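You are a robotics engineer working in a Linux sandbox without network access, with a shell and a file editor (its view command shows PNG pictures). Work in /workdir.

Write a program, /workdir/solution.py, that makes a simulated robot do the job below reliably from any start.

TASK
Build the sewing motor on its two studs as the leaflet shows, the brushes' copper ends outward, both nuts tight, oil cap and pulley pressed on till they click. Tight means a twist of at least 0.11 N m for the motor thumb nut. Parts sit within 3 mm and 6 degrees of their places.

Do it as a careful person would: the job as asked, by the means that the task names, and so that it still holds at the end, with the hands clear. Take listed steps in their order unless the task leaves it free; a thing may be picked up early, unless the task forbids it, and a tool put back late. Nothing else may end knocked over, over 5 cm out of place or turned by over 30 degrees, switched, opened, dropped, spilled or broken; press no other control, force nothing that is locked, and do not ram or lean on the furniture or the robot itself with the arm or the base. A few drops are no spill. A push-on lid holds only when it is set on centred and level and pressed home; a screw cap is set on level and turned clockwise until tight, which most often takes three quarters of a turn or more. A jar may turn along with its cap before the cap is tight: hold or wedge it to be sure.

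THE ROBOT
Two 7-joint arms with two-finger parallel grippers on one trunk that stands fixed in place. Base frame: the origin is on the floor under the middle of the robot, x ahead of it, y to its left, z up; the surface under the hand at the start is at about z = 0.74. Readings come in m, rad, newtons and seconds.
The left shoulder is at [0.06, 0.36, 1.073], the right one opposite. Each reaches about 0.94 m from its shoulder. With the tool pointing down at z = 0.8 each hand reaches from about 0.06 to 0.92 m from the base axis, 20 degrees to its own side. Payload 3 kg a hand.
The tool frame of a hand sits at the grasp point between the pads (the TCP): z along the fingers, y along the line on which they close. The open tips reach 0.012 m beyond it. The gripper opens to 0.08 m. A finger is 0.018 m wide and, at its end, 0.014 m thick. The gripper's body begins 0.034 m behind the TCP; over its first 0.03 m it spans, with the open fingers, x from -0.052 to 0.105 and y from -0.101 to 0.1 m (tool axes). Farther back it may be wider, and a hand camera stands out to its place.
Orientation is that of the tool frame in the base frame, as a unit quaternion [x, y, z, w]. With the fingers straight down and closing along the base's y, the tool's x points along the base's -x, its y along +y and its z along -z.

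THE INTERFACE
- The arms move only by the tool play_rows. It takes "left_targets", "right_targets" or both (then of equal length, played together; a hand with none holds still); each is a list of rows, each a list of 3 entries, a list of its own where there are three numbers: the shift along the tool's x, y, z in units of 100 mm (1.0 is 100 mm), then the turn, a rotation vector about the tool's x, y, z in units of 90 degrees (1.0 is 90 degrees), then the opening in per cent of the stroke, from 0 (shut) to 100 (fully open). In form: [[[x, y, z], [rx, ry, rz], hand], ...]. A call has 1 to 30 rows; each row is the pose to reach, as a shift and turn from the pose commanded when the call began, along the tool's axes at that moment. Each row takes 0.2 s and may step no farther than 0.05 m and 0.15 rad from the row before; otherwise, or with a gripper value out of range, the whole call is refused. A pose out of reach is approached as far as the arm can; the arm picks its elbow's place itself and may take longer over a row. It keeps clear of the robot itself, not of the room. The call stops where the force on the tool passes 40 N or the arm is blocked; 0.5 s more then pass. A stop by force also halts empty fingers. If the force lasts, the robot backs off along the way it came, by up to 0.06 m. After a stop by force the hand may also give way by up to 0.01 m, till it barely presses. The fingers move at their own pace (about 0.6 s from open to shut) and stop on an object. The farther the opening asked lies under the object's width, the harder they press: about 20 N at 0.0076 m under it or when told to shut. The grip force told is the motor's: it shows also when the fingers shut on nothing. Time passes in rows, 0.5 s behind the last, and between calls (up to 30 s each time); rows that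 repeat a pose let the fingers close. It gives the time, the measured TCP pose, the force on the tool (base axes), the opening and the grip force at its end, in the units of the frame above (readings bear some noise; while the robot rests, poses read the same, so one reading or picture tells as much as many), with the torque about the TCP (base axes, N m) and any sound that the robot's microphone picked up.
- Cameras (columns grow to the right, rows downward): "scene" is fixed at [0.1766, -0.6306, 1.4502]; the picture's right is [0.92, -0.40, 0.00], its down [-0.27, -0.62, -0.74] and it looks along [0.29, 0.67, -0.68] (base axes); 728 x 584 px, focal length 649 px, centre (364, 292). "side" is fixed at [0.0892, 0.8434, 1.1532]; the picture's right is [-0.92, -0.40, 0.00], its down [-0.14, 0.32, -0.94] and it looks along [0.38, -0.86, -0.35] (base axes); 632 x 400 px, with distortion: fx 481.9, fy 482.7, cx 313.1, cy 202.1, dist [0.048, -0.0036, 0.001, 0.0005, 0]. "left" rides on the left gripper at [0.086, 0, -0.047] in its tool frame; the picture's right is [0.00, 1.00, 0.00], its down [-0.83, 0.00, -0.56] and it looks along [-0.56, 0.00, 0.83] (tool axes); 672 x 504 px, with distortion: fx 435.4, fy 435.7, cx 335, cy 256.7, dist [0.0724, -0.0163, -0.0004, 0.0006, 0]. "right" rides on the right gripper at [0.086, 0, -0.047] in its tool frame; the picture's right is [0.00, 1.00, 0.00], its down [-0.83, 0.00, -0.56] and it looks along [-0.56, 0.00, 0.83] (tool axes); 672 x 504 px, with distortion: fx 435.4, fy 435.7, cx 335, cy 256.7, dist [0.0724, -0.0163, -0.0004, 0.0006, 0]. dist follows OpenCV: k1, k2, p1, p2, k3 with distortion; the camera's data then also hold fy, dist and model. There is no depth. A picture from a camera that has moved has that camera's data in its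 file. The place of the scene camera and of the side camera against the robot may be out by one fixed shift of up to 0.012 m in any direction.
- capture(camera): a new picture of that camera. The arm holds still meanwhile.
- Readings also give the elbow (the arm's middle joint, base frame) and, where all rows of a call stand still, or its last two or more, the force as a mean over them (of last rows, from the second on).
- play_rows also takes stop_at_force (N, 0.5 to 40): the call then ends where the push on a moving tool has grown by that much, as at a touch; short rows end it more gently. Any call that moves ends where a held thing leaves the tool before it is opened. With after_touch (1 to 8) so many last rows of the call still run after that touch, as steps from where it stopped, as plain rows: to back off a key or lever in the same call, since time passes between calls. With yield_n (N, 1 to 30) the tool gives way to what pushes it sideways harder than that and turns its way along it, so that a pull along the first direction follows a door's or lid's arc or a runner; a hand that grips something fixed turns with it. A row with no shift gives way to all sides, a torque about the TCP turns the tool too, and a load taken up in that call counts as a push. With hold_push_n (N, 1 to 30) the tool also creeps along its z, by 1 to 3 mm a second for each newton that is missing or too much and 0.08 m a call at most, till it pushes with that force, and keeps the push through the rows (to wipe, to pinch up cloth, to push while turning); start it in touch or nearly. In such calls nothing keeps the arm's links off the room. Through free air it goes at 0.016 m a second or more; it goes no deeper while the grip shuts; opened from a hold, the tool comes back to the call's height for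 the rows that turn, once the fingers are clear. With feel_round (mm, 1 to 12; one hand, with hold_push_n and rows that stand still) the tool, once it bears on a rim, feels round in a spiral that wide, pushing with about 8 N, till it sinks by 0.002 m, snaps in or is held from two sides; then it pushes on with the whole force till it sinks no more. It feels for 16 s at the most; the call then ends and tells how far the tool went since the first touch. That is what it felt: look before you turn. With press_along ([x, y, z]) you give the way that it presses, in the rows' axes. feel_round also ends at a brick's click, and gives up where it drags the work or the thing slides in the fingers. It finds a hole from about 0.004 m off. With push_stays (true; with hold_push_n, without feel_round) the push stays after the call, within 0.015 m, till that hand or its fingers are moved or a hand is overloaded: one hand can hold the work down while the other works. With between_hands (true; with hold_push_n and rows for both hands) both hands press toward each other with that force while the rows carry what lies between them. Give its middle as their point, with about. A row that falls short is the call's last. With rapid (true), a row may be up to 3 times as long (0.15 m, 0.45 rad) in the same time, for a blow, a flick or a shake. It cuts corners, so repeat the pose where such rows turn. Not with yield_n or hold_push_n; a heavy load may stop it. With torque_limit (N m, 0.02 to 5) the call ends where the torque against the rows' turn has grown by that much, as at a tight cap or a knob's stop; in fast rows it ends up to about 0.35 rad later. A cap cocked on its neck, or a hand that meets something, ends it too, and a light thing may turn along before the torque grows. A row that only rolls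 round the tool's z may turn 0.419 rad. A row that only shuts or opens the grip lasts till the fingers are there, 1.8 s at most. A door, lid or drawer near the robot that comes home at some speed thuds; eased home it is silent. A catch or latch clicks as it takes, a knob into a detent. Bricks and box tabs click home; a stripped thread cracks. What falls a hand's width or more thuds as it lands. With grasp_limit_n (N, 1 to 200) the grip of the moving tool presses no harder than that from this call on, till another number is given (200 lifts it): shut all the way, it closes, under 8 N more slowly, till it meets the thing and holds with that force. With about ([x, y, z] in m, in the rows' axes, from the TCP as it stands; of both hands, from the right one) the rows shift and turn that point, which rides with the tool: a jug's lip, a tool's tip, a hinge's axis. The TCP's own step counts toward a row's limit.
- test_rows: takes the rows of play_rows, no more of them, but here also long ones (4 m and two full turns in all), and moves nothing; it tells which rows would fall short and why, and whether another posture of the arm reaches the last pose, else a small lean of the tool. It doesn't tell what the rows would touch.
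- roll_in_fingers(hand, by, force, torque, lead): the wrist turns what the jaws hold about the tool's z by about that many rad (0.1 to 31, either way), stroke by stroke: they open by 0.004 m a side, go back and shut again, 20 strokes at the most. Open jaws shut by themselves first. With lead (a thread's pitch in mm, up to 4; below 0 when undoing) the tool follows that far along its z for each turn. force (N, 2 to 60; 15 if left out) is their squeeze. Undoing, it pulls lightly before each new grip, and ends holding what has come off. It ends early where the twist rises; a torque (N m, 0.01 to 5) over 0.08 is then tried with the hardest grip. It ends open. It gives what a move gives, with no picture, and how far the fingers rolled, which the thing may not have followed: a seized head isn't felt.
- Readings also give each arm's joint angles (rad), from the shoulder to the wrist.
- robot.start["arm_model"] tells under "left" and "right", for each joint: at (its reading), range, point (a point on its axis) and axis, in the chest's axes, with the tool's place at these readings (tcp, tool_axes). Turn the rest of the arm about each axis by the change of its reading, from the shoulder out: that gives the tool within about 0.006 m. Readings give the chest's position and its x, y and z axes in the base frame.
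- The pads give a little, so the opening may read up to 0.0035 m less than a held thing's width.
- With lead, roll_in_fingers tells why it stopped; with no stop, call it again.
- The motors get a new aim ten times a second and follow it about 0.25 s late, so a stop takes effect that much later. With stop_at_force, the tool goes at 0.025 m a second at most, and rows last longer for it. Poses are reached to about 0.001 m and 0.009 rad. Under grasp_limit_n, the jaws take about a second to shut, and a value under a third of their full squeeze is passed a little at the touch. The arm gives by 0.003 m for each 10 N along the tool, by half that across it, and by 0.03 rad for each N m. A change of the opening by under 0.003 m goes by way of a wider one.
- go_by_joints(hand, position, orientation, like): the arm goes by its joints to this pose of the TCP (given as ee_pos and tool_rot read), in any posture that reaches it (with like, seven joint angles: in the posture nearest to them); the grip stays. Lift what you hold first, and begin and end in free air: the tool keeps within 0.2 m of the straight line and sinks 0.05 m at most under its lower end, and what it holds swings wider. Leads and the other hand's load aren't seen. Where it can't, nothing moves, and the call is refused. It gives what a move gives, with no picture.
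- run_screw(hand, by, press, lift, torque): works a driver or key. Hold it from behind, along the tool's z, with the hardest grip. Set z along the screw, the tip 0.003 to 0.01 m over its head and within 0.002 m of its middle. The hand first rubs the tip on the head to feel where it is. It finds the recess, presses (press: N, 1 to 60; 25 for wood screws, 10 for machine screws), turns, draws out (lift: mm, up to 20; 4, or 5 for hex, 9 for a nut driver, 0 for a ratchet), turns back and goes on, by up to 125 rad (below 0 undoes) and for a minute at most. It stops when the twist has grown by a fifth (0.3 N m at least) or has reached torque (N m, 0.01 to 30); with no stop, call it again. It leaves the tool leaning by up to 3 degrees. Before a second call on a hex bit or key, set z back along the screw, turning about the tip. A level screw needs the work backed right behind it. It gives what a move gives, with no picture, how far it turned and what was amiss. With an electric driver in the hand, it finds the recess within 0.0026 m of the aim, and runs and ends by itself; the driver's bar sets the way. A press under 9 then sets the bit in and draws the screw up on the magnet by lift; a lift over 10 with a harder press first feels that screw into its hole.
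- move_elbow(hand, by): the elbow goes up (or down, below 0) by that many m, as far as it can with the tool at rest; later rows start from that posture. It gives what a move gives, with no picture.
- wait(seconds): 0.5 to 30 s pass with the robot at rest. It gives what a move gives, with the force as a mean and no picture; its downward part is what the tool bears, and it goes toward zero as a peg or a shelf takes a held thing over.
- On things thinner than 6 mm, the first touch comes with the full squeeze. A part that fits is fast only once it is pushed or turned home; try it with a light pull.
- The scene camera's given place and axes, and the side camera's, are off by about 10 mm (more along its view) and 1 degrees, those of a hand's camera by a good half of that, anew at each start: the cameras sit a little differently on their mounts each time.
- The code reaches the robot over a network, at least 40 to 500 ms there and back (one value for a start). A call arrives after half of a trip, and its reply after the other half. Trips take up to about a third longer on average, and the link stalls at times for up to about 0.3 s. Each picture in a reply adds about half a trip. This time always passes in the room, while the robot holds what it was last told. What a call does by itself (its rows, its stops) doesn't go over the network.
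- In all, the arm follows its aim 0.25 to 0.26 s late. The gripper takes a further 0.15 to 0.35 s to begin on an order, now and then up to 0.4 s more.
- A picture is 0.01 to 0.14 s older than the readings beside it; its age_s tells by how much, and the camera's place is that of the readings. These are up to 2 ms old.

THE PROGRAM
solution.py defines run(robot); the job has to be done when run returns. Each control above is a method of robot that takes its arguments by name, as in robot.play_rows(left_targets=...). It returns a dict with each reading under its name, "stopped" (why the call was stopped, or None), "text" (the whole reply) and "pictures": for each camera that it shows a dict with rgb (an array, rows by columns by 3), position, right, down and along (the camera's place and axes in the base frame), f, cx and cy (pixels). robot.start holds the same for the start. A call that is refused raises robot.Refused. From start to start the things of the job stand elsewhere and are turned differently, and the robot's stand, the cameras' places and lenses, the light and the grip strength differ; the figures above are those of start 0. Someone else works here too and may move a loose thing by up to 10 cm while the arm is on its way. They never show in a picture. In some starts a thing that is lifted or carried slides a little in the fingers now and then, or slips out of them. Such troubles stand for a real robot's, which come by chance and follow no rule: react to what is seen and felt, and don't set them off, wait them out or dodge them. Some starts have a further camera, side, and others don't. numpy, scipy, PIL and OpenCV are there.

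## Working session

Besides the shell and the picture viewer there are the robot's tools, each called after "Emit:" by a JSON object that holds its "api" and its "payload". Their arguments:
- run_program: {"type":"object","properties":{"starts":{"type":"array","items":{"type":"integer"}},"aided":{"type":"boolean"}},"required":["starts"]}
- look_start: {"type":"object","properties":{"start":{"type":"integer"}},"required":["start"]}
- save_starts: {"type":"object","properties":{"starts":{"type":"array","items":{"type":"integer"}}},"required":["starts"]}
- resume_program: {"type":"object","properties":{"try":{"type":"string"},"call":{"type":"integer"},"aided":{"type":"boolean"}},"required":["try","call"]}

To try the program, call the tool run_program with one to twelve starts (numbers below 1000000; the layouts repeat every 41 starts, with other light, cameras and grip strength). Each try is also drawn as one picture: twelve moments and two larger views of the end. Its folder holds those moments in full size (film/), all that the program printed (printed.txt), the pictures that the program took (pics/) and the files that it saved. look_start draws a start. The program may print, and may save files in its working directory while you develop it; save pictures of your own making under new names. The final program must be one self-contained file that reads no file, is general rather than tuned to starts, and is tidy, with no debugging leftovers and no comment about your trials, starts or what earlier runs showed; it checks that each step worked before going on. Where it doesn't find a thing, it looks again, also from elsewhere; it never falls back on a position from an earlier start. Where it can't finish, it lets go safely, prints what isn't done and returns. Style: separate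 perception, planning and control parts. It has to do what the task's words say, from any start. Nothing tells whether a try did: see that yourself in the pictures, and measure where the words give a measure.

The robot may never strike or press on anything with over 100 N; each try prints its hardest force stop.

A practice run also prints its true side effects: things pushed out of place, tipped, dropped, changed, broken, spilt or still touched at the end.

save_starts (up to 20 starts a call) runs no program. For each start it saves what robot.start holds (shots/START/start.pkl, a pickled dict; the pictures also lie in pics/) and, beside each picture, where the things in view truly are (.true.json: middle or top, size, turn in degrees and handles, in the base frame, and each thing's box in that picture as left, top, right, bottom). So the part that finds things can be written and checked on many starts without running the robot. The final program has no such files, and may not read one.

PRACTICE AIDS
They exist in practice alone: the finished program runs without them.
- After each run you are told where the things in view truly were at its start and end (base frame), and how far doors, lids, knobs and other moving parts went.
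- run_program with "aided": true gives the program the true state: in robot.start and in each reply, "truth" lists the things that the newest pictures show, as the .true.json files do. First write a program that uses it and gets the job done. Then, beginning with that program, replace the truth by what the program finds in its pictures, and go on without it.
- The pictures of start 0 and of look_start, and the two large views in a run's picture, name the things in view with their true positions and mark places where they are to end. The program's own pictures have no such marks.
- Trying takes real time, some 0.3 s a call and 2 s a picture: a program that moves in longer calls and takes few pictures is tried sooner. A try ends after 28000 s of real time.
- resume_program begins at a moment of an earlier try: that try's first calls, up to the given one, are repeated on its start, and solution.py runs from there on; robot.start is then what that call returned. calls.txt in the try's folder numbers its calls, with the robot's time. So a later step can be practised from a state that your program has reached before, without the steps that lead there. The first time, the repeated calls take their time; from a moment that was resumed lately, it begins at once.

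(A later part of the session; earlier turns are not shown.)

```bash
cd /workdir; cat src/e3_track.py src/f_kin.py src/g_room.py src/h_route.py
```

```text
# ======================================================================================
# Perception: keeping track of what is known
# ======================================================================================

GRIPPED_SPREAD = np.array([1.5 * MM, 0.2 * MM, 0.05 * MM, 0.05 * DEG, 0.05 * DEG, 0.1 * DEG])
SEATED_SPREAD = np.array([0.3 * MM, 0.3 * MM, 3 * MM, 2 * DEG, 2 * DEG, 2 * DEG])
SLID_SPREAD = np.array([5 * MM, 0.2 * MM, 3 * MM, 0.2 * DEG, 8 * DEG, 0.3 * DEG])
LEANING_SPREAD = np.array([4 * MM, 4 * MM, 0.1 * MM, 4 * DEG, 4 * DEG, 0.1 * DEG])
SHAFT_END = Kind("shaft end", [Lathe([(0, 108, 0), (3.1, 108, 0), (3.1, 120.6), (1.9, 122), (0, 122)])], ["steel"])


def screens_for(room, part):
    """The parts that may hide some of this one."""
    return [other for other in room.parts if other is not part
            and np.linalg.norm(other.middle - part.middle) < other.shape.radius + part.shape.radius + 0.03]


def refit(views, part, reach, screens=(), spread=FLAT_SPREAD):
    """The part, at its own height, where the views show it within reach of its known place; with the merit of that."""
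    near = sorted(seen_in(views, part.middle), key=lambda view: -view.scale_at(part.middle))[:3] or views[:1]
    pose = shifted(part.pose, slid(near[0], part.shape, part.pose, reach)[1] - part.middle) if reach else part.pose
    found = Part(part.kind, fit(near, part.shape, pose, spread, screens=screens))
    found.merit, found.on_peg = merit_of(near, found, screens), part.on_peg
    return found


def find_base(room, views, known=(), fitted=()):
    """The motor's base, from single views whose cameras need not be calibrated."""
    found = []
    for spot, view in likely_spots(BASE, busy_spots(room, views, known))[:10]:
        found += filter(None, [best_at(room, [view], BASE, spot, view, [])])
        if any(sighting.merit > SURE for sighting in found):
            break
    return max((sighting for sighting in found if sighting.merit > LIKELY), key=lambda sighting: sighting.merit, default=None)


def find_pegged(room, views):
    """The parts on the board's own pegs; the board's pose is made to suit them."""
    places = np.array([place for _, place in PEGS]) * MM
    parts = [refit(views, Part(kind, room.board @ frame(place), on_peg=True), 0.006) for (kind, _), place in zip(PEGS, places)]
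    seen = apply(inverse(room.board), [part.pose[:3, 3] for part in parts])
    good = np.array([part.merit > 0.35 for part in parts]) & (np.linalg.norm(seen - places, axis=1) < 0.008)
    if good.sum() >= 3:
        a, b = places[good] - places[good].mean(0), seen[good] - seen[good].mean(0)
        change = upright((0, 0, 0), np.arctan2(np.cross(a, b)[:, 2].sum(), np.sum(a[:, :2] * b[:, :2])))
        room.board = room.board @ shifted(change, (seen[good].mean(0) - apply(change, places[good].mean(0))) * [1, 1, 0])
    return [part if ok else Part(part.kind, room.board @ frame(place), on_peg=True) for part, place, ok in zip(parts, places, good)]


def resight(room, view, part):
    """A part as a close view shows it. It may turn out to be a look-alike, or to lie another way; None if it isn't there."""
    screens = screens_for(room, part)
    if part.kind is ARMATURE and part.on_peg:
        pivot = room.stand.pose[:3, 3] + Z * room.stand.shape.high[2]
        leans = [0 * X] + [turn(Z * bearing) @ X * lean for lean in (3 * DEG, 6 * DEG) for bearing in np.arange(0, 6.2, np.pi / 4)]
        poses = [frame(pivot, turn(lean)) @ frame(Z * -STAND_DEPTH) for lean in leans]
        poses.sort(key=lambda pose: -Outline(view, part.shape.sketch(apply(inverse(pose), view.eye))).slide(pose, 2)[1])
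        found = [refit([view], Part(ARMATURE, pose, on_peg=True), 0, spread=LEANING_SPREAD) for pose in poses[:4]]
    elif part.on_peg:
        found = [refit([view], part, 0.005, screens)]
    else:
        found = [part.again(view, screens)] if isinstance(part, Sighting) else []
        if part.shape.radius < SMALL or not found or found[0].merit < SURE:
            found += [best_at(room, [view], kind, part.middle, view, screens, 0.014) for kind in look_alikes(part.kind)]
    return max((sighting for sighting in found if sighting and sighting.merit > 0.3), key=lambda sighting: sighting.merit, default=None)


def slide_between(shape, A, B):
    """How far a shape's middle shifts and its axis turns from one pose to another."""
    return np.linalg.norm(apply(A, shape.middle) - apply(B, shape.middle)), np.arccos(np.clip(A[:3, 2] @ B[:3, 2], -1, 1))


def measure_gripped(view, part, askew):
    """How a part that has just been gripped, and still lies on the ground, sits in the tool frame."""
    in_hand = inverse(view.tool) @ part.pose
    if askew:
        return in_hand
    across = inverse(in_hand)[:3, 1]
    if part.kind.period:
        across = across * [1, 1, 0] if abs(across[2]) < 0.5 else across
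        square = np.eye(3)[np.abs(across).argmax()] * np.sign(across[np.abs(across).argmax()])
        across = square if across @ square > np.cos(8 * DEG) else across
    else:
        across = across * [1, 1, 0]
    middle = apply(in_hand, part.shape.middle)
    R = swing(in_hand[:3, :3] @ across, Y) @ in_hand[:3, :3]
    in_hand = frame(middle * [1, 0, 1] - R @ part.shape.middle, R)
    level = np.c_[np.cross(view.tool[:3, 1], Z), view.tool[:3, 1], Z]
    return inverse(view.tool) @ fit([view], part.shape, view.tool @ in_hand, GRIPPED_SPREAD, level, reaches=(6, 4, 3, 2))


def measure_load(view, load, screens=()):
    """How a held part sits in the tool frame: as before, unless the view shows that it has slid."""
    def rated(in_hand):
        return edge_merit([view], Part(load.kind, view.tool @ in_hand), screens), in_hand

    def fitted(start):
        pose = fit([view], load.shape, view.tool @ start, SLID_SPREAD, view.tool[:3, :3], screens, (6, 4, 3, 2))
        return rated(inverse(view.tool) @ pose)

    kept = rated(load.in_hand)
    if kept[0] > 0.55:
        return load.in_hand
    starts = [frame([x, 0, z], turn(Y * pitch * DEG)) @ load.in_hand
              for x in np.arange(-6, 6.1, 2) * MM for z in np.arange(-2, 10.1, 2) * MM for pitch in (-16, -8, 0, 8, 16)]
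    edges = Outline.of(view, load.shape, view.tool @ load.in_hand, screens, 120)
    starts.sort(key=lambda start: -edges.slide(view.tool @ start, 2)[1])
    merit, in_hand = max(map(fitted, [load.in_hand] + starts[:5]), key=lambda result: result[0])
    moved = np.linalg.norm(edges.placed(view.tool @ in_hand)[0] - edges.placed(view.tool @ load.in_hand)[0], axis=1)
    return in_hand if merit > max(kept[0] + 0.12, 0.3) and moved.mean() > 1.5 else load.in_hand


def held_part(view, load):
    return [Part(load.kind, view.tool @ load.in_hand)] if load else []


def measure_motor(view, motor, load=None):
    """Sets the motor to where a view shows its base; False if it isn't near its known place."""
    screens = [part for part in motor.parts[1:] if part.shape.radius > 0.016] + held_part(view, load)
    found = [refit([view], motor.base, reach, screens) for reach in (0, 0.012)]
    merit, _, base = max((edge_merit([view], base, screens), -k, base) for k, base in enumerate(found))
    motor.base.merit = merit
    if merit > 0.3:
        motor.move_to(frame([*base.pose[:2, 3], BOARD_Z], turn(Z * yaw_of(base.pose))))
    return merit > 0.3


def measure_plate(view, motor, load):
    """Sets the brush plate, which has play on the studs, to where a view shows it."""
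    plate = motor.last(PLATE)
    found = refit([view], plate, 0, [motor.base] + held_part(view, load))
    if found.merit > 0.3 and gap_between(found.pose, plate.pose)[0] < 0.002:
        plate.pose = found.pose


def measure_shaft(view, motor, load=None):
    """Sets the armature's lean to where a view shows the end of its shaft."""
    armature = motor.last(ARMATURE)
    foot = motor.base.pose @ frame(Z * 27 * MM)
    end = refit([view], Part(SHAFT_END, foot), 0.0025, held_part(view, load))
    if end.merit > 0.3 and gap_between(end.pose, foot)[0] < 0.0035:
        armature.pose = frame(foot[:3, 3], swing(Z, end.middle - foot[:3, 3]) @ foot[:3, :3])


def measure_seated(view, motor, step):
    """The part of a step, as a view shows it at or a little over its seat."""
    seat = motor.way_in(step)
    found = [refit([view], Part(step.kind, shifted(seat, Z * rise * MM)), 0, motor.parts, SEATED_SPREAD) for rise in (0, 2, 4, 7)]
    return max(found, key=lambda part: part.merit)


# ======================================================================================
# Planning: reach
# ======================================================================================

LEAST_SLACK = 0.06


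def grip_axes(heading, lean=0.0):
    """Tool axes with the fingers down and the camera towards heading; a lean raises the camera's side."""
    return turn(Z * heading) @ turn(Y * -lean) @ np.diag([1.0, -1.0, -1.0])


class Chain:
    """The joints of one arm."""

    def __init__(self, model, chest):
        self.home = np.array(model["at"])
        self.low, self.high = np.array(model["range"]).T
        self.axes = unit(model["axis"])
        self.pivots = np.array(model["point"]) + chest
        self.tool = frame(np.array(model["tcp"]) + chest, np.array(model["tool_axes"]).T)
        self.side = np.sign(self.pivots[0, 1])
        self.cross = np.array([np.cross(np.eye(3), a) for a in self.axes])

    def links(self, Q):
        """For postures Q (n x 7): how each link has moved from the home posture (n x 7 x 4 x 4)."""
        a = (Q - self.home)[..., None, None]
        steps = np.zeros(Q.shape + (4, 4))
        steps[..., :3, :3] = np.eye(3) + np.sin(a) * self.cross + (1 - np.cos(a)) * (self.cross @ self.cross)
        steps[..., :3, 3] = self.pivots - (steps[..., :3, :3] @ self.pivots[..., None])[..., 0]
        steps[..., 3, 3] = 1
        for k in range(1, 7):
            steps[:, k] = steps[:, k - 1] @ steps[:, k]
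        return steps

    def tools(self, Q):
        return self.links(Q)[:, 6] @ self.tool

    def solve(self, poses, Q, rounds=25, ease=0.0):
        """Postures near Q that put the tool at poses, and which of them do; ease steers clear of the limits."""
        Q = np.array(Q, float)
        for k in range(rounds + 1):
            L = self.links(Q)
            T = L[:, 6] @ self.tool
            miss = np.c_[poses[:, :3, 3] - T[:, :3, 3], turn_vector(poses[:, :3, :3] @ T[:, :3, :3].transpose(0, 2, 1))]
            if k == rounds or (not ease and np.abs(miss).max() < 1e-4):
                return Q, np.abs(miss).max(1) < 1e-3
            axes = (L[..., :3, :3] @ self.axes[..., None])[..., 0]
            pivots = (L[..., :3, :3] @ self.pivots[..., None])[..., 0] + L[..., :3, 3]
            J = np.concatenate([np.cross(axes, T[:, None, :3, 3] - pivots), axes], -1)
            pull = np.zeros_like(Q)
            if ease and k < rounds - 4:
                pull = ease * (np.maximum(self.low + 0.6 - Q, 0) - np.maximum(Q - self.high + 0.6, 0))
                pull[:, 2] -= 0.05 * ease * Q[:, 2]
            Jt = J.transpose(0, 2, 1)
            wanted = miss[..., None] - Jt @ pull[..., None]
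            step = pull + (J @ np.linalg.solve(Jt @ J + 3e-4 * np.eye(6), wanted))[..., 0]
            step /= np.maximum(1, np.abs(step).max(1, keepdims=True) / 0.45)
            Q = np.clip(Q + step, self.low, self.high)

    def slack(self, Q):
        """How far the postures stay from the joints' limits and from a straight elbow."""
        return np.minimum(np.minimum(Q - self.low, self.high - Q).min(-1), Q[..., 3] - 0.45)

    def seeds(self, pose):
        """Elbow-up postures from which to look for a pose."""
        way = pose[:3, 3] - 0.2 * pose[:3, 2] - self.pivots[0]
        bearing = -self.side * np.arctan2(way[1], way[0])
        spin = wrap(bearing + self.side * (yaw_of(pose) + np.pi) + 0.8) - 0.8
        spins = [spin] + [s for s in (spin - 2 * np.pi, spin + 2 * np.pi) if self.low[6] - 0.7 < s < self.high[6] + 0.7]
        return np.clip([[bearing - swivel, 0.3, swivel, 2.0, 0, 0.8, s] for s in spins for swivel in (0, 0.9, -0.9)],
                       self.low, self.high)

    def balls(self, Q):
        """Balls that cover the forearm and the wrist: their centres (n x m x 3) and radii."""
        L = self.links(Q)
        elbow, wrist = ((L[:, k, :3, :3] @ self.pivots[k]) + L[:, k, :3, 3] for k in (3, 5))
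        across = L[:, 5, :3, :3] @ self.axes[5]
        centres = [elbow, (2 * elbow + wrist) / 3, (elbow + 2 * wrist) / 3, wrist + 0.06 * across, wrist - 0.06 * across,
                   wrist, (L[:, 6] @ self.tool @ [0, 0, -0.2, 1])[:, :3]]
        return np.stack(centres, 1), np.array([0.09, 0.085, 0.1, 0.07, 0.07, 0.07, 0.07])

    def postures(self, poses, now):
        """For each pose, a posture with room in all joints and near the present one, and its cost (inf: none)."""
        seeds = [self.seeds(T) for T in poses]
        owner = np.repeat(np.arange(len(poses)), [len(s) for s in seeds])
        Q, ok = self.solve(poses[owner], np.vstack(seeds), rounds=18, ease=0.6)
        slack = self.slack(Q)
        cost = 6 * np.maximum(0.4 - slack, 0) + 0.3 * np.abs(Q[:, 2]) + 0.4 * np.abs(Q[:, 4]) + 0.12 * np.abs(Q - now).sum(1)
        cost[~ok | (slack < LEAST_SLACK)] = np.inf
        best = [np.flatnonzero(owner == k)[cost[owner == k].argmin()] for k in range(len(poses))]
        return Q[best], cost[best]

    def follows(self, poses, Q):
        """Postures near Q for poses close by, and which of them have room in all joints."""
        found, ok = self.solve(poses, np.broadcast_to(Q, (len(poses), 7)), rounds=12, ease=0.3)
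        return found, ok & (self.slack(found) > LEAST_SLACK)


# ======================================================================================
# Planning: clearance
# ======================================================================================

def polyline(*corners):
    return np.vstack([np.linspace(a, b, int(np.linalg.norm(np.subtract(a, b)) / 0.002)) for a, b in zip(corners, corners[1:])])


# The upper edges of the board and of the bins at its ends, in the board's frame.
RIMS = np.vstack([polyline(*[(*BOARD_HALF * corner, 0) for corner in [(1, 1), (1, -1), (-1, -1), (-1, 1), (1, 1)]])]
                 + [polyline(*[(BIN_FRONT + x, s * (BIN_SIDE + y), BIN_TOP - BOARD_Z) for x, y in [(0.25, 0), (0.01, 0), (0, 0.01), (0, 0.25)]])
                    for s in (1, -1)])


def box_gap(boxes, points):
    """How far the nearest of the points (tool frame) stays outside the boxes."""
    x, y, z = points[:, 0], np.abs(points[:, 1]), points[:, 2]
    (x0, y0, z0), (x1, y1, z1) = boxes.astype(points.dtype).transpose(1, 2, 0)[..., None]
    out = np.maximum(np.maximum(x0 - x, x - x1), np.maximum(z0 - z, z - z1))
    return np.maximum(out, np.maximum(np.where(y0 > 0, y0, -1) - y, y - y1)).min(initial=np.inf)


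class Room:
    """The board, the leaflet behind it, the space left to the bins beside it, and the parts known so far."""

    def __init__(self):
        self.board = None
        self.leaflet = None
        self.stand = None
        self.parts = []

    def lift(self, part):
        """Takes a part out of the room; the peg that it sat on stays."""
        self.parts.remove(part)
        if part.on_peg and part.kind is not ARMATURE:
            self.parts.append(Part(EMPTY_PEG, frame([*part.pose[:2, 3], BOARD_Z]), on_peg=True))

    def board_gap(self, points):
        """How far points lie outside the board's outline (below 0: within)."""
        return (np.abs(apply(inverse(self.board), points)[..., :2]) - BOARD_HALF).max(-1)

    def may_hold(self, point):
        """Whether a loose part may lie there."""
        return self.board_gap(point) < 0.11 and apply(inverse(self.board), point)[0] > TABLE_FRONT

    def floor(self, points, spread=0.0):
        return np.where(self.board_gap(points) < spread, BOARD_Z, TABLE_Z)

    def edge_hinge(self, point):
        """The axis about which a thing at point tips off the nearest edge of the board."""
        local = apply(inverse(self.board), point)[:2]
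        edge = np.argmax(np.abs(local) - BOARD_HALF)
        return np.cross(Z, self.board[:3, edge] * np.sign(local[edge]))

    def rest_pose(self, shape, R, xy, level=None):
        """The pose of a shape that is turned by R and set down with its middle over xy."""
        place = np.array([*xy[:2], 0])
        place[2] = (level or self.floor(place)) - ((shape.points - shape.middle) @ R[2]).min()
        return frame(place - R @ shape.middle, R)

    def leaflet_gap(self, points):
        """How far points stay from the leaflet; while that isn't measured, it is given all the room it may need."""
        if self.leaflet is None:
            foot, half = self.board @ frame(X * (BOARD_HALF[0] + 0.01)), BOARD_HALF[1]
        else:
            foot, half = self.leaflet, LEAFLET_HALF
        local, z = apply(inverse(foot), points), points[..., 2]
        before = (z - TABLE_Z) * np.sin(LEAFLET_LEAN) - local[..., 0] * np.cos(LEAFLET_LEAN)
        return np.maximum(np.maximum(before, np.abs(local[..., 1]) - half), z - LEAFLET_TOP)

    def headroom(self, points):
        """How far points stay from the fixed things."""
        z = points[..., 2]
        if self.board is None:
            return z - LEAFLET_TOP
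        local = apply(inverse(self.board), points)
        beyond = np.abs(local[..., 1]) - BIN_SIDE
        within = np.minimum(local[..., 0] - BIN_FRONT, beyond)
        bins = np.minimum(np.maximum(-within, z - BIN_TOP - np.clip(within - 0.025, 0, 0.04)), np.maximum(0.16 - beyond, z - BIN_TOP))
        return np.minimum(np.minimum(self.leaflet_gap(points) - 0.006, bins), z - self.floor(points, 1.5 * MM))

    def points(self, near, reach, ignore=()):
        """The surface points of the parts that come within reach of any of the places near."""
        clouds = [apply(p.pose, p.shape.skin) for p in self.parts if p not in ignore
                  and np.linalg.norm(near - p.middle, axis=-1).min() < reach + p.shape.radius]
        return np.vstack(clouds + [np.zeros((0, 3))]).astype(np.float32)

    def fixed_gap(self, poses, boxes):
        """For tool poses (n x 4 x 4): the room between the boxes of the hand and the fixed things."""
        corners = box_corners(boxes) @ poses[:, :3, :3].transpose(0, 2, 1) + poses[:, None, :3, 3]
        gap = self.headroom(corners).min(1)
        for k in np.flatnonzero((corners[..., 2].min(1) < BIN_TOP + 0.02) & (gap > 0)):
            rims = apply(inverse(poses[k]) @ self.board, RIMS)
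            gap[k] = min(gap[k], box_gap(boxes, rims[(np.abs(rims).max(1) < 0.21) & (rims[:, 2] < 0.04)]))
        return gap

    def parts_gap(self, poses, boxes, ignore=()):
        """For tool poses: the room between the boxes of the hand and the parts, up to 0.03."""
        R, p = poses[:, :3, :3].astype(np.float32), poses[:, None, :3, 3].astype(np.float32)
        points = self.points(poses[:, :3, 3] - 0.07 * poses[:, :3, 2], 0.2, ignore)
        lowest = (box_corners(boxes) @ R.transpose(0, 2, 1) + p)[..., 2].min(1)
        return np.array([min(0.03, box_gap(boxes, (points[points[:, 2] > lowest[k] - 0.03] - p[k]) @ R[k])) for k in range(len(poses))])

    def hand_gap(self, poses, opening, load=None, ignore=()):
        """For tool poses: the room round the hand and its load (points in the tool frame)."""
        boxes = hand_boxes(opening, load)
        gap = self.fixed_gap(poses, boxes)
        return np.minimum(gap, self.parts_gap(poses, boxes, ignore)) if gap.min() > -0.002 else gap

    def arm_gap(self, chain, Q, ignore=()):
        """For postures Q: the room round the forearm and the wrist."""
        centres, radii = chain.balls(Q)
        rim = centres[:, :, None] + radii[:, None, None] * unit([-Z, X - Z, X, Y - Z, -Y - Z])
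        gap = self.headroom(rim).min((1, 2))
        tall = self.points(centres.reshape(-1, 3), radii.max() + 0.03, ignore)[::3]
        if len(tall):
            for k in range(len(Q)):
                gap[k] = min(gap[k], (np.linalg.norm(tall[:, None] - centres[k], axis=-1) - radii).min())
        return gap


# ======================================================================================
# Planning: routes and looks
# ======================================================================================

def line_between(A, B, count):
    """Poses evenly spread from A (left out) to B."""
    step = np.r_[B[:3, 3] - A[:3, 3], turn_vector(B[:3, :3] @ A[:3, :3].T)]
    return np.array([nudged(A, step * k / count) for k in range(1, count + 1)])


def nearest_on(path, pose):
    """The pose on a path of poses that is most like the given one."""
    fine = [path[0]] + [between for A, B in zip(path, path[1:]) for between in line_between(A, B, 24)]
    return min(fine, key=lambda other: np.linalg.norm((other - pose)[:3] * [0.05, 0.05, 0.05, 1]))


def dislike(arm, poses):
    """An extra cost for poses like those at which the arm has failed before."""
    return sum((5.0 * (np.linalg.norm((poses - missed)[:, :3] * [0.04, 0.04, 0.04, 1], axis=(1, 2)) < 0.03) for missed in arm.missed),
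               np.zeros(len(poses)))


def swing_is_clear(room, arm, start, end):
    """Whether the arm can go by its joints from one posture to another."""
    Q = start + np.linspace(0, 1, 8 + int(12 * np.abs(end - start).max()))[:, None] * (end - start)
    poses = arm.chain.tools(Q)
    path = poses[:, :3, 3]
    chord = unit(path[-1] - path[0])
    along = np.clip((path - path[0]) @ chord, 0, np.linalg.norm(path[-1] - path[0]))
    if np.linalg.norm(path - path[0] - along[:, None] * chord, axis=1).max() > 0.17 or path[:, 2].min() < min(path[0, 2], path[-1, 2]) - 0.04:
        return False
    lowest = (box_corners(hand_boxes(arm.span, arm.load_points)) @ poses[:, 2, :3].T + path[:, 2]).min(0)
    under_way = np.minimum(*(np.linalg.norm((path - path[k])[:, :2], axis=1) for k in (0, -1))) > 0.02
    if np.any(under_way & (lowest < BOARD_Z + 0.058)):
        return False
    wanted = np.clip(0.004 + 0.04 * np.minimum(np.abs(Q - start).max(1), np.abs(Q - end).max(1)), 0, 0.02)
    return bool(np.all(room.hand_gap(poses, arm.span, arm.load_points) > wanted) and np.all(room.arm_gap(arm.chain, Q) > 0))


def plan_route(room, arm, goal, posture):
    """Legs to the goal: (pose, None) goes straight, (pose, posture) goes by the joints."""
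    def raised(pose, start, level):
        if level <= pose[2, 3] + 0.01:
            return pose, start
        line = line_between(pose, shifted(pose, Z * (level - pose[2, 3])), 4)
        Q, ok = arm.chain.follows(line, start)
        gap = room.hand_gap(line, arm.span, arm.load_points)
        return (line[-1], Q[-1]) if ok.all() and gap.min() > 0.002 else None

    levels = (0, 0.86, 0.93, 0.99, 1.06, 1.13)
    ups = {level: raised(arm.aim, arm.joints, level) for level in levels}
    downs = {level: raised(goal, posture, level) for level in levels}
    pairs = [(ups[a], downs[b]) for a, b in sorted(itertools.product(levels, repeat=2), key=lambda ab: (max(ab), sum(ab)))
             if ups[a] and downs[b] and (a == 0 or ups[a][0] is not arm.aim) and (b == 0 or downs[b][0] is not goal)]

    def legs(up, down, via=()):
        return [(up[0], None)] * (up[0] is not arm.aim) + list(via) + [down] + [(goal, None)] * (down[0] is not goal)

    for up, down in pairs:
        if swing_is_clear(room, arm, up[1], down[1]):
            return legs(up, down)
    for up, down in pairs[::-1][:6]:
        for lift in (0, 0.12, 0.25):
            middle = (up[1] + down[1]) / 2 - lift * np.eye(7)[1]
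            if swing_is_clear(room, arm, up[1], middle) and swing_is_clear(room, arm, middle, down[1]):
                return legs(up, down, [(arm.chain.tools(middle[None])[0], middle)])
    raise Trouble("no clear way for the %s arm" % arm.side)


def pose_that_sees(point, distance, heading, slant):
    """The tool pose whose camera sees point from distance, looking slant away from straight down."""
    R = grip_axes(heading, CAMERA_PITCH - slant)
    return frame(point - R @ (CAMERA_MOUNT[:3, 3] + distance * CAMERA_MOUNT[:3, 2]), R)


def first_clear(room, arm, poses, costs, margin=0.015):
    """The cheapest of the poses that the arm reaches with room to spare: (cost, pose, posture) or None."""
    poses = np.array(poses)
    Q, cost = arm.chain.postures(poses, arm.joints)
    cost = cost + costs + dislike(arm, poses)
    for k in np.argsort(cost)[:np.isfinite(cost).sum()]:
        if room.hand_gap(poses[k:k + 1], arm.span, arm.load_points)[0] > margin and room.arm_gap(arm.chain, Q[k:k + 1])[0] > 0.005:
            return cost[k], poses[k], Q[k]
    return None


def plan_look(room, arm, point, distance, headings, slant=0.0):
    """A look at point, as near to the wish as the arm allows: (cost, pose, posture) or None."""
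    for turns, slants, backs in (((0,), (0,), (0,)), ((0, -25, 25), (0, -15, 15), (0, 0.04)),
                                 ((0, -50, 50, -90, 90, 135, -135, 180), (0, -20, 20, 35), (0, 0.05, 0.12))):
        options = list(itertools.product(headings, turns, slants, backs))
        poses = [pose_that_sees(point, distance + back, heading + t * DEG, slant + s * DEG) for heading, t, s, back in options]
        found = first_clear(room, arm, poses, [abs(t) / 25 + abs(s) / 12 + back / 0.04 for _, t, s, back in options])
        if found:
            return found
    return None
```

```bash
cd /workdir; cat src/i_grip.py src/k_arm.py
```

```text
# ======================================================================================
# Planning: how to take a part, and where to set it down
# ======================================================================================

HOVER = 0.05


class Pinch:
    """Two opposite faces that the fingers may close on, and the places of touch midway between them (part frame)."""

    def __init__(self, azimuth, width, along, heights, cost=0):
        self.azimuth, self.width, self.cost = azimuth * DEG, width * MM, cost
        self.across = turn(Z * self.azimuth) @ Y
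        self.touch = apply(upright((0, 0, 0), self.azimuth), MM * np.array([(x, 0, z) for x in along for z in heights]))


def all_round(width, *bands, azimuths=range(0, 180, 15), cost=0):
    heights = np.concatenate([np.arange(low, high + 0.1) for low, high in bands])
    return [Pinch(azimuth, width, [0], heights, cost) for azimuth in azimuths]


def flats_and_ends(along, flats, ends):
    return [Pinch(0, 53.8, along, flats)] + all_round(67.8, ends, azimuths=range(50, 131, 20))


# The first pinch of a kind is the one by which it is fitted; for round parts they all are alike.
PINCHES = {BUSH: all_round(15.9, (0.7, 12.7)), WICK: all_round(28, (0.4, 6.4)), FAN: all_round(39.6, (0.3, 7.3)),
           WASHER: all_round(15.9, (0.2, 3.2)), CAP: all_round(33.8, (0.4, 7.4)), SLEEVE: all_round(11.7, (0.4, 9.4)),
           NUT: all_round(17.8, (5, 12.8)), PULLEY: all_round(21.9, (0, 2), (10, 14)),
           ARMATURE: all_round(33.8, (40, 62)) + all_round(6.2, (82, 100), azimuths=[0], cost=6) + all_round(6.2, (102, 120), azimuths=[0], cost=9),
           PLATE: flats_and_ends((-3, 0, 3), (0.5, 2, 4, 6), (0.5, 15.5)),
           FIELD: flats_and_ends((-8, -4, 0, 4, 8), range(12, 41, 4), (12, 41)),
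           SHIELD: flats_and_ends((-8, -4, 0, 4, 8), (19.5, 22, 24.5), (4, 24)),
           BRUSH: [Pinch(0, 15.7, (-2.8, -1, 1, 2.8), (3.5, 5.5, 7.5, 9.5, 11.5)), Pinch(90, 5.8, (-4, -2, 0, 2, 4), range(1, 12, 2))]}


class Hold:
    """How the tool sits on a part (in the part's frame), the width between the pads, and how the part is to be set down."""

    def __init__(self, tool, width, cost=0.0, down=None, askew=False):
        self.tool, self.width, self.cost, self.down, self.askew = tool, width, cost, down, askew


class Stop:
    """A tool pose to go to, the pose from which it is approached (hover), and the arm's posture there."""

    def __init__(self, index, pose, hover, posture, opening, cost):
        self.index, self.pose, self.hover, self.posture, self.opening, self.cost = index, pose, hover, posture, opening, cost


class Transfer:
    """One arm takes a part; it then fits it, or (with put) sets it down at the pose down."""

    def __init__(self, arm, part, hold, pick, put=None, down=None):
        self.arm, self.part, self.hold, self.pick, self.put, self.down = arm, part, hold, pick, put, down


def squared(part):
    """A part's pose; that of a round one turned about its axis so that its y is level."""
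    if part.kind.period or tilt_of(part.pose) % np.pi < 0.5 * DEG:
        return part.pose
    return part.pose @ upright((0, 0, 0), np.arctan2(-part.pose[2, 1], -part.pose[2, 0]))


def stops(room, arm, poses, hovers, costs, widths, ignore=(), load=None):
    """Those of the poses that the arm reaches and that leave room for open fingers, roughly the best first."""
    poses, hovers = np.array(poses), np.array(hovers)
    costs = costs + dislike(arm, hovers)
    for width in set(widths):
        alike = np.flatnonzero(np.array(widths) == width)
        costs[alike[room.fixed_gap(poses[alike], hand_boxes(width + 4 * MM)) < 0.8 * MM]] = np.inf
    usable = np.flatnonzero(np.isfinite(costs))
    if not len(usable):
        return
    Q, effort = arm.chain.postures(poses[usable], arm.joints)
    waiting = []
    for k in np.argsort(effort + costs[usable])[:np.isfinite(effort).sum()]:
        index, cost = usable[k], effort[k] + costs[usable[k]]
        while waiting and waiting[0].cost <= cost:
            yield waiting.pop(0)
        path = np.array([poses[index], *line_between(poses[index], hovers[index], 4)])
        gaps = {}
        for opening in np.minimum(widths[index] + np.array([14, 9, 4.5]) * MM, FULL_OPENING):
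            if room.fixed_gap(path, hand_boxes(opening)).min() > 0.8 * MM:
                gaps[opening] = min(room.parts_gap(path, hand_boxes(opening, load), ignore).min(), (opening - widths[index]) / 2)
                if gaps[opening] > 4.4 * MM:
                    break
        opening = max(gaps, key=gaps.get, default=None)
        if opening and gaps[opening] > 1 * MM:
            postures, ok = arm.chain.follows(path, Q[k])
            if ok.all() and room.arm_gap(arm.chain, postures[[0, -1]], ignore).min() > 0:
                tight = 0.6 * max(0, 5 - gaps[opening] / MM)
                waiting = sorted(waiting + [Stop(index, poses[index], hovers[index], postures[-1], opening, cost + tight)],
                                 key=lambda stop: stop.cost)
    yield from waiting


def picks(room, arm, part, holds, ignore=()):
    poses = [squared(part) @ hold.tool for hold in holds]
    return stops(room, arm, poses, [pose @ frame(Z * -HOVER) for pose in poses], [hold.cost for hold in holds],
                 [hold.width for hold in holds], [part, *ignore])


def fitting_holds(step):
    """The holds by which a part can be fitted: straight from above."""
    pinches = PINCHES[step.kind][:1] if step.kind.period else [pinch for pinch in PINCHES[step.kind] if not pinch.cost]
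    return [Hold(frame(Z * (step.tips + FINGER_TIP), grip_axes(pinch.azimuth + half)) @ frame(X * -step.lead), step.width or pinch.width)
            for pinch in pinches for half in (0, np.pi)]


def seat_stops(room, arm, motor, step):
    """For the two headings along the studs' line (seat frame: 0 or half a turn): how the arm gets to the seat, if at all."""
    found = {}
    for half, hold in enumerate(fitting_holds(step)[:2]):
        pose = motor.seat(step) @ hold.tool
        pose[2, 3] = max(pose[2, 3], LOWEST_BETWEEN_STUDS)
        hover = pose.copy()
        hover[2, 3] = STUD_TOP + step.tips + FINGER_TIP + 0.027
        stop = next(stops(room, arm, [pose], [hover], [0], [hold.width], motor.parts), None)
        if stop and step.kind is NUT:
            rolled = np.array([pose @ upright((0, 0, 0), roll) for roll in np.linspace(-STROKE, STROKE, 5) / 2])
            postures, ok = arm.chain.follows(rolled, stop.posture)
            clear = room.hand_gap(rolled, stop.opening, ignore=motor.parts).min() > 0.002
            stop = stop if ok.all() and clear and room.arm_gap(arm.chain, postures, motor.parts).min() > 0 else None
        if stop:
            found[half] = stop
    return found


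def plan_seating(room, arm, motor, step):
    """How an arm that holds the part gets to its seat: the half turn (0 or 1) and the stop."""
    seats = seat_stops(room, arm, motor, step)
    if step.kind is BRUSH:
        seats = {half: stop for half, stop in seats.items() if (arm.load.in_hand[0, 0] < 0) == half}
    if not seats:
        raise Trouble("the %s arm doesn't reach the motor" % arm.side)
    return min(seats.items(), key=lambda seat: seat[1].cost)


def plan_fitting(room, seats, step, part, ignore=()):
    """The best way to take a part so that it can go straight to its seat; seats has each arm's seat_stops."""
    if tilt_of(part.pose) > 50 * DEG:
        return None
    plans = []
    for arm, reached in seats.items():
        holds = [hold for k, hold in enumerate(fitting_holds(step)) if reached and (step.kind is not BRUSH or k in reached)]
        pick = next(picks(room, arm, part, holds, ignore), None) if holds else None
        if pick:
            cost = pick.cost + min(stop.cost for stop in reached.values()) + 0.7 * arm.parked
            plans.append((cost, Transfer(arm, part, holds[pick.index], pick)))
    return min(plans, key=lambda plan: plan[0], default=(0, None))[1]


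def rightings(part, pinch):
    """How a part may be turned about a pinch to be set down: upright, or on its side if it is upside down.

    It may be let go somewhat short of that, to settle by itself. Gives pairs of its axes when set down and a cost.
    """
    up = squared(part)[2, :3]
    angle = np.arctan2(np.cross(up, Z) @ pinch.across, up[2])
    shorts = (0,) if part.kind is ARMATURE else (0, 7, 14, 21)
    if abs(angle) < 135 * DEG:
        return [(turn(pinch.across * np.sign(angle) * short * DEG), short / 5) for short in shorts]
    sides = [side for side in (1, -1) for rest in part.kind.rests if abs(rest[2, 2]) < 0.5
             and (not part.kind.period or turn(pinch.across * side * np.pi / 2)[2] @ rest[2] > 0.9)]
    return [(turn(pinch.across * side * (90 + short) * DEG), short / 7) for side in sides for short in shorts]


def levelled(R):
    """The axes that a part takes when it is let go on level ground."""
    axis = R[:, 2]
    return swing(axis, axis * ([0, 0, 1] if abs(axis[2]) > 0.7 else [1, 1, 0])) @ R


def seat_pads(room, part, pinch, width, axes, down, lift):
    """Where the pads cover most of a pinch while the tips clear the ground, both as the part lies and as it is set down."""
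    pose, centre = squared(part), pinch.touch.mean(0)
    grid = np.array(list(itertools.product(np.arange(-8, 8.1, 1), [0], np.arange(-20, 2, 0.5)))) * MM
    touch = ((pinch.touch - centre) @ axes)[None] - grid[:, None]
    covered = (np.abs(touch[..., 0]) < 7.5 * MM) & (touch[..., 2] > -4 * MM) & (touch[..., 2] < FINGER_TIP - 0.6 * MM)
    spans = [np.where(covered, touch[..., k], -1).max(1) - np.where(covered, touch[..., k], 1).min(1) for k in (0, 2)]
    span = np.where(covered.any(1), np.hypot(*spans), 0)
    tips = centre + (grid[:, None] + box_corners(hand_boxes(width + 6 * MM)[:1])) @ axes.T
    clear = (room.headroom(apply(pose, tips)).min(1) > 1.0 * MM) & ((tips @ down[2]).min(1) + lift > (part.shape.points @ down[2]).min() + 0.6 * MM)
    merit = np.where(clear & (span > 3 * MM), np.minimum(span, 0.012) - 0.25 * np.abs(grid[:, 0]) - 0.05 * np.abs(grid[:, 2] + 0.004), -1)
    k = merit.argmax()
    return frame(centre + axes @ grid[k], axes), 250 * (0.012 - merit[k]) if merit[k] > 0 else np.inf


def shifting_holds(room, part, righting, askew):
    """The holds by which a part can be set down elsewhere: as it lies, or (righting) standing better than that.

    With askew, the fingers meet the part at a slant, as they have to in tight places.
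    """
    holds, R = [], squared(part)[:3, :3]
    in_stand = righting and part.kind is ARMATURE
    skews = [(0, 0)]
    if askew:
        skews = [(12, 0), (-12, 0)] + [(0, a) for a in (15, -15, 30, -30) if part.kind is BRUSH or abs(R[2, 2]) < 0.5]
    leans = (0, -14, 20) if askew else (0, 15, -12, -20, -29, 30, 39, 47)
    for pinch, (roll, twist), sign in itertools.product(PINCHES[part.kind], np.array(skews) * DEG, (1, -1)):
        y = sign * pinch.across
        level = abs(R[2] @ y)
        if level > (0.47 if part.kind.period else 0.03):
            continue
        z = unit(-R[2] + (R[2] @ y) * y)
        square = np.c_[np.cross(y, z), y, z] @ turn(Z * twist) @ turn(X * roll)
        width = pinch.width + min(np.ptp(part.shape.points @ z), 0.016) * np.sin(abs(roll)) + 0.016 * np.sin(abs(twist))
        for lean in np.array(leans) * DEG:
            axes = square @ turn(Y * lean)
            for down, cost in rightings(part, pinch) if righting else [(levelled(R), 0)]:
                put_lean = np.arctan2((down @ axes)[2, 0], -(down @ axes)[2, 2])
                if -(50 if in_stand else 30.5) * DEG < put_lean < (79 if in_stand else 48.5) * DEG:
                    tool, grip_cost = seat_pads(room, part, pinch, width, axes, down, STAND_DEPTH if in_stand else 0)
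                    cost += grip_cost + pinch.cost + 2 * (lean ** 2 + put_lean ** 2 + level) + 4 * abs(twist)
                    if cost < np.inf and box_gap(hand_boxes(width)[3:], apply(inverse(tool), part.shape.points)) > 0.003:
                        holds.append(Hold(tool, width, cost, down, askew))
    return holds


def free_spots(room, part, motor, arms):
    """A few places on the board with room round them, within easy reach of the arms."""
    x, y = np.meshgrid(*[np.arange(0.05 - half, half - 0.045, 0.02) for half in BOARD_HALF])
    spots = apply(room.board, np.c_[x.ravel(), y.ravel(), 0 * x.ravel()])
    cost = 2 * np.linalg.norm(spots - motor.base.middle, axis=1) + 25 * np.maximum(0.13 - room.leaflet_gap(spots), 0)
    for other in room.parts:
        gap = np.linalg.norm((spots - other.middle)[:, :2], axis=1) - other.footprint - part.footprint
        wanted = 0.11 if other.top > BOARD_Z + 0.06 else 0.05
        cost += np.where(gap < 0.015, np.inf, 40 * np.maximum(wanted - gap, 0))
    for arm in arms:
        cost += 20 * np.maximum(np.abs(np.linalg.norm((spots - arm.chain.pivots[0])[:, :2], axis=1) - 0.54) - 0.12, 0)
    chosen = []
    for spot in spots[np.argsort(cost)[:np.isfinite(cost).sum()]]:
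        if len(chosen) < 4 and all(np.linalg.norm(spot - other) > 0.05 for other in chosen):
            chosen.append(spot)
    return chosen


def plan_put(room, arm, part, hold, spots, then=lambda down: True, ignore=()):
    """Where to set down a part that is held so: (stop, the part's pose there) or None; then has to agree to that pose."""
    yaws = np.arange(0, 360, 30) * DEG
    if part.kind is ARMATURE and tilt_of(hold.down) < 50 * DEG:
        downs = [upright(room.stand.pose[:3, 3] + Z * (room.stand.shape.high[2] - STAND_DEPTH), yaw) for yaw in yaws]
    else:
        downs = [room.rest_pose(part.shape, turn(Z * yaw) @ hold.down, spot) for spot in spots for yaw in yaws]
    lowest = apply(downs[0] @ hold.tool, box_corners(hand_boxes(hold.width + 14 * MM)))[:, 2].min() - BOARD_Z
    poses = [shifted(down @ hold.tool, Z * np.clip(0.001 - lowest, 0.0005, 0.008)) for down in downs]
    options = stops(room, arm, poses, [shifted(pose, Z * 0.04) for pose in poses], 0.4 * (np.arange(len(poses)) // len(yaws)),
                    [hold.width] * len(poses), [part, *ignore])
    for stop in itertools.islice(options, 4):
        if then(downs[stop.index]):
            return stop, downs[stop.index]
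    return None


def plan_unloading(room, arm, motor, hold=None):
    """Where to set down what an arm holds: turned as hold has it if that can be, else much as it hangs in an upright hand."""
    load = arm.load
    part = Part(load.kind, arm.pose @ load.in_hand)
    spots = free_spots(room, part, motor, [arm])
    for down in ([hold.down] if hold else []) + [levelled(grip_axes(0, lean * DEG) @ load.in_hand[:3, :3]) for lean in (0, 30, -20)]:
        put = plan_put(room, arm, part, Hold(inverse(load.in_hand), load.width + 1.2 * MM, down=down), spots) if spots else None
        if put:
            return put
    raise Trouble("no place to set down the %s" % load.kind.name)


def plan_shift(room, arms, motor, part, righting, askew=False, fitters=(), then=lambda down: True, ignore=()):
    """A way to take a part and set it down with room round it (the armature, when it is righted: in its stand)."""
    holds = shifting_holds(room, part, righting, askew)
    streams = [zip(picks(room, arm, part, holds, ignore), itertools.repeat(arm)) for arm in arms] if holds else []
    for pick, arm in itertools.islice(heapq.merge(*streams, key=lambda option: option[0].cost), 12):
        spots = free_spots(room, part, motor, [arm] if arm in fitters else [arm, *fitters[:1]])
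        put = plan_put(room, arm, part, holds[pick.index], spots, then, ignore) if spots else None
        if put:
            return Transfer(arm, part, holds[pick.index], pick, *put)
    return None


def plan_step(room, arms, motor, step, parts):
    """The next transfer towards fitting one of the parts: straight to its seat, else to a better place, else clearing a neighbour away."""
    seats = {arm: seat_stops(room, arm, motor, step) for arm in arms}
    fitters = [arm for arm in arms if seats[arm]]
    if not fitters:
        raise Trouble("no arm reaches the motor")

    def shift(part, ignore=()):
        def can_go_on(down):
            there = Part(part.kind, settled(room, part.shape, down))
            if tilt_of(down) < 50 * DEG:
                return plan_fitting(room, seats, step, there, [part])
            return plan_shift(room, arms, motor, there, True, fitters=fitters, ignore=[part])

        ways = [(True, False)] * bool(tilt_of(part.pose) > 50 * DEG) + [(False, False), (False, True)]
        return first(plan_shift(room, arms, motor, part, righting, askew, fitters, can_go_on, ignore) for righting, askew in ways)

    def clearing(part):
        near = sorted((other for other in room.parts if other is not part and other.kind in PINCHES and other not in motor.parts
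                       and not other.on_peg), key=lambda other: np.linalg.norm(other.middle - part.middle) - other.shape.radius)
        return first(plan_shift(room, arms, motor, other, False, askew) for other in near[:3]
                     if plan_fitting(room, seats, step, part, [other]) or shift(part, [other]) for askew in (False, True))

    parts = sorted(parts, key=lambda part: -part.merit)
    plan = first(plan_fitting(room, seats, step, part) for part in parts) or first(map(shift, parts)) or first(map(clearing, parts))
    if plan is None:
        raise Trouble("no way to take the %s" % step.kind.name)
    return plan


def first(options):
    return next(filter(None, options), None)


def settled(room, shape, down):
    """How a shape that is let go at a slant will come to lie."""
    return down if tilt_of(down) < 0.5 * DEG else room.rest_pose(shape, levelled(down[:3, :3]), apply(down, shape.middle))


# ======================================================================================
# Control: one arm
# ======================================================================================

class Load:
    """What a hand holds: its kind, its pose in the tool frame, and the width between the pads."""

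    def __init__(self, kind, in_hand, width):
        self.kind, self.shape, self.in_hand, self.width = kind, kind.shape, in_hand, width


class Slipped(Trouble):
    """A held part has left the fingers, somewhere over place."""

    def __init__(self, kind, place):
        super().__init__("the %s slipped out" % kind.name)
        self.kind, self.place = kind, place


class Arm:
    """Moves one arm, and keeps its last readings, the pose it was told (aim) and what it holds.

    While the hand is close to something, way_out has the opening and the pose that take it clear again.
    """

    def __init__(self, robot, side):
        self.robot, self.side = robot, side
        self.chain = Chain(robot.start["arm_model"][side], np.array(robot.start["chest position"]))
        self.camera = Camera(side)
        self.load = self.way_out = None
        self.parked = False
        self.heard = ""
        self.missed = []
        self.read(robot.start)
        self.aim = self.pose
        self.opening = min(self.width, FULL_OPENING)

    def read(self, reply):
        self.pose = frame(reply[self.side + "_ee_pos"], Rotation.from_quat(reply[self.side + "_tool_rot"]).as_matrix())
        self.joints = np.array(reply[self.side + "_joint angles"])
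        self.force = np.array(reply.get(self.side + "_mean force", reply[self.side + "_force"]))
        self.torque = np.array(reply[self.side + "_wrist_torque"])
        self.width = reply[self.side + "_width"]
        self.stopped = reply.get("stopped")
        self.heard += "".join(line for line in reply.get("text", "").splitlines() if line.startswith("heard"))

    def check_load(self):
        if self.load and self.width < max(0.4 * self.load.width, 0.002):
            kind, self.load = self.load.kind, None
            raise Slipped(kind, self.pose[:3, 3])

    @property
    def span(self):
        """The opening to reckon with for clearance."""
        return self.width if self.load else self.opening

    @property
    def load_points(self):
        return apply(self.load.in_hand, self.load.shape.points) if self.load else None

    def play(self, rows, **options):
        """Plays rows of (pose, opening); True if they all ran."""
        base = inverse(self.aim)
        targets = [[list((base @ pose)[:3, 3] / 0.1), list(turn_vector((base @ pose)[:3, :3]) / (np.pi / 2)),
                    float(np.clip(100 * opening / FULL_OPENING, 0, 100))] for pose, opening in rows]
        path = [self.aim] + [pose for pose, _ in rows]
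        self.read(self.robot.play_rows(**{self.side + "_targets": targets}, **options))
        self.aim, self.opening = rows[-1]
        self.parked = False
        if self.stopped:
            self.aim = nearest_on(path, self.pose)
        distance, angle = gap_between(self.aim, self.pose)
        astray = np.linalg.norm(self.force) < 4 and (distance > 0.004 or angle > 0.03)
        if astray:
            self.aim = self.pose
        self.check_load()
        return not (self.stopped or astray)

    def move(self, target, pace=0.045, rest=0, opening=None, **options):
        """Goes straight to target in rows of pace metres, then rests for some rows; True if it got there."""
        opening = self.opening if opening is None else opening
        distance, angle = gap_between(self.aim, target)
        line = line_between(self.aim, target, int(max(1, np.ceil(distance / pace), np.ceil(angle / 0.14))))
        rows = [(pose, opening) for pose in line] + [(target, opening)] * rest
        return all(self.play(rows[k:k + 30], **options) for k in range(0, len(rows), 30))

    def go(self, target, **options):
        if not self.move(target, **options):
            raise Trouble("the %s arm didn't get there (%s)" % (self.side, self.stopped or "out of reach"))

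    def settle(self, by, play):
        """Shifts the tool sideways till its reading has changed by that much, within play.

        The arm lands a little off its aim and doesn't follow very short steps, so it tries anew by way of longer ones.
        """
        place = self.pose[:3, 3] + by
        bias = 0.5 * (self.aim - self.pose)[:3, 3]
        for _ in range(24):
            miss = (place - self.pose[:3, 3]) * [1, 1, 0]
            if np.linalg.norm(miss) < play or np.linalg.norm(self.force) > 3:
                return
            goal = frame([*(place + bias)[:2], self.aim[2, 3]], self.aim[:3, :3])
            self.play([(shifted(goal, Z * 0.003), self.opening), (goal, self.opening)], stop_at_force=4)
            bias = np.clip(bias + 0.5 * (place - self.pose[:3, 3]), -0.8 * MM, 0.8 * MM)

    def grip(self, opening):
        if opening > 0:
            self.load = None
        self.play([(self.aim, opening)])

    def wait(self, seconds=0.5):
        self.read(self.robot.wait(seconds=seconds))
        self.check_load()

    def withdraw(self):
        """Takes the hand clear of what it was working on."""
        if self.way_out:
            opening, pose = self.way_out
            if not self.load and abs(self.opening - opening) > 1e-4:
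                self.grip(opening)
            self.way_out = None
            self.move(pose, pace=0.015)

    def swing(self, pose, joints, splits=2):
        """Goes by the joints; in halves where the robot doesn't take it at once."""
        try:
            self.read(self.robot.go_by_joints(hand=self.side, position=list(pose[:3, 3]), like=list(joints),
                                              orientation=list(Rotation.from_matrix(pose[:3, :3]).as_quat())))
        except self.robot.Refused as refusal:
            if not splits:
                raise Trouble("the %s arm refused a move: %s" % (self.side, refusal))
            middle = (self.joints + joints) / 2
            self.swing(self.chain.tools(middle[None])[0], middle, splits - 1)
            self.swing(pose, joints, splits - 1)
            return
        self.parked = False
        self.aim = self.pose if self.stopped else pose
        self.check_load()
        if self.stopped:
            raise Trouble("the %s arm was stopped on its way (%s)" % (self.side, self.stopped))

    def travel(self, room, goal, posture, opening=None):
        """Goes to goal by a route that keeps clear of the room; empty fingers end at the given opening."""
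        if opening is not None and opening < self.opening - 1e-4:
            self.grip(opening)
        try:
            for pose, joints in plan_route(room, self, goal, posture):
                self.go(pose) if joints is None else self.swing(pose, joints)
        except Slipped:
            raise
        except Trouble:
            self.missed.append(goal)
            raise
        if opening is not None and opening > self.opening + 1e-4:
            self.grip(opening)

    def park(self, room):
        """Swings out to its own side, where the other arm doesn't come."""
        if not self.parked:
            place = self.chain.pivots[0] * [1, 1, 0] + [0.3, 0.3 * self.chain.side, 1.13]
            found = first_clear(room, self, [frame(place, grip_axes(h * DEG)) for h in range(0, 360, 45)], 0)
            self.travel(room, *found[1:])
            self.parked = True

    def look(self):
        """A picture, once the arm has come to rest."""
        self.wait()
        picture = self.robot.capture(camera=self.side)["pictures"][self.side]
        return View(picture, self.camera, self.pose[:3, 3], self.width)
```

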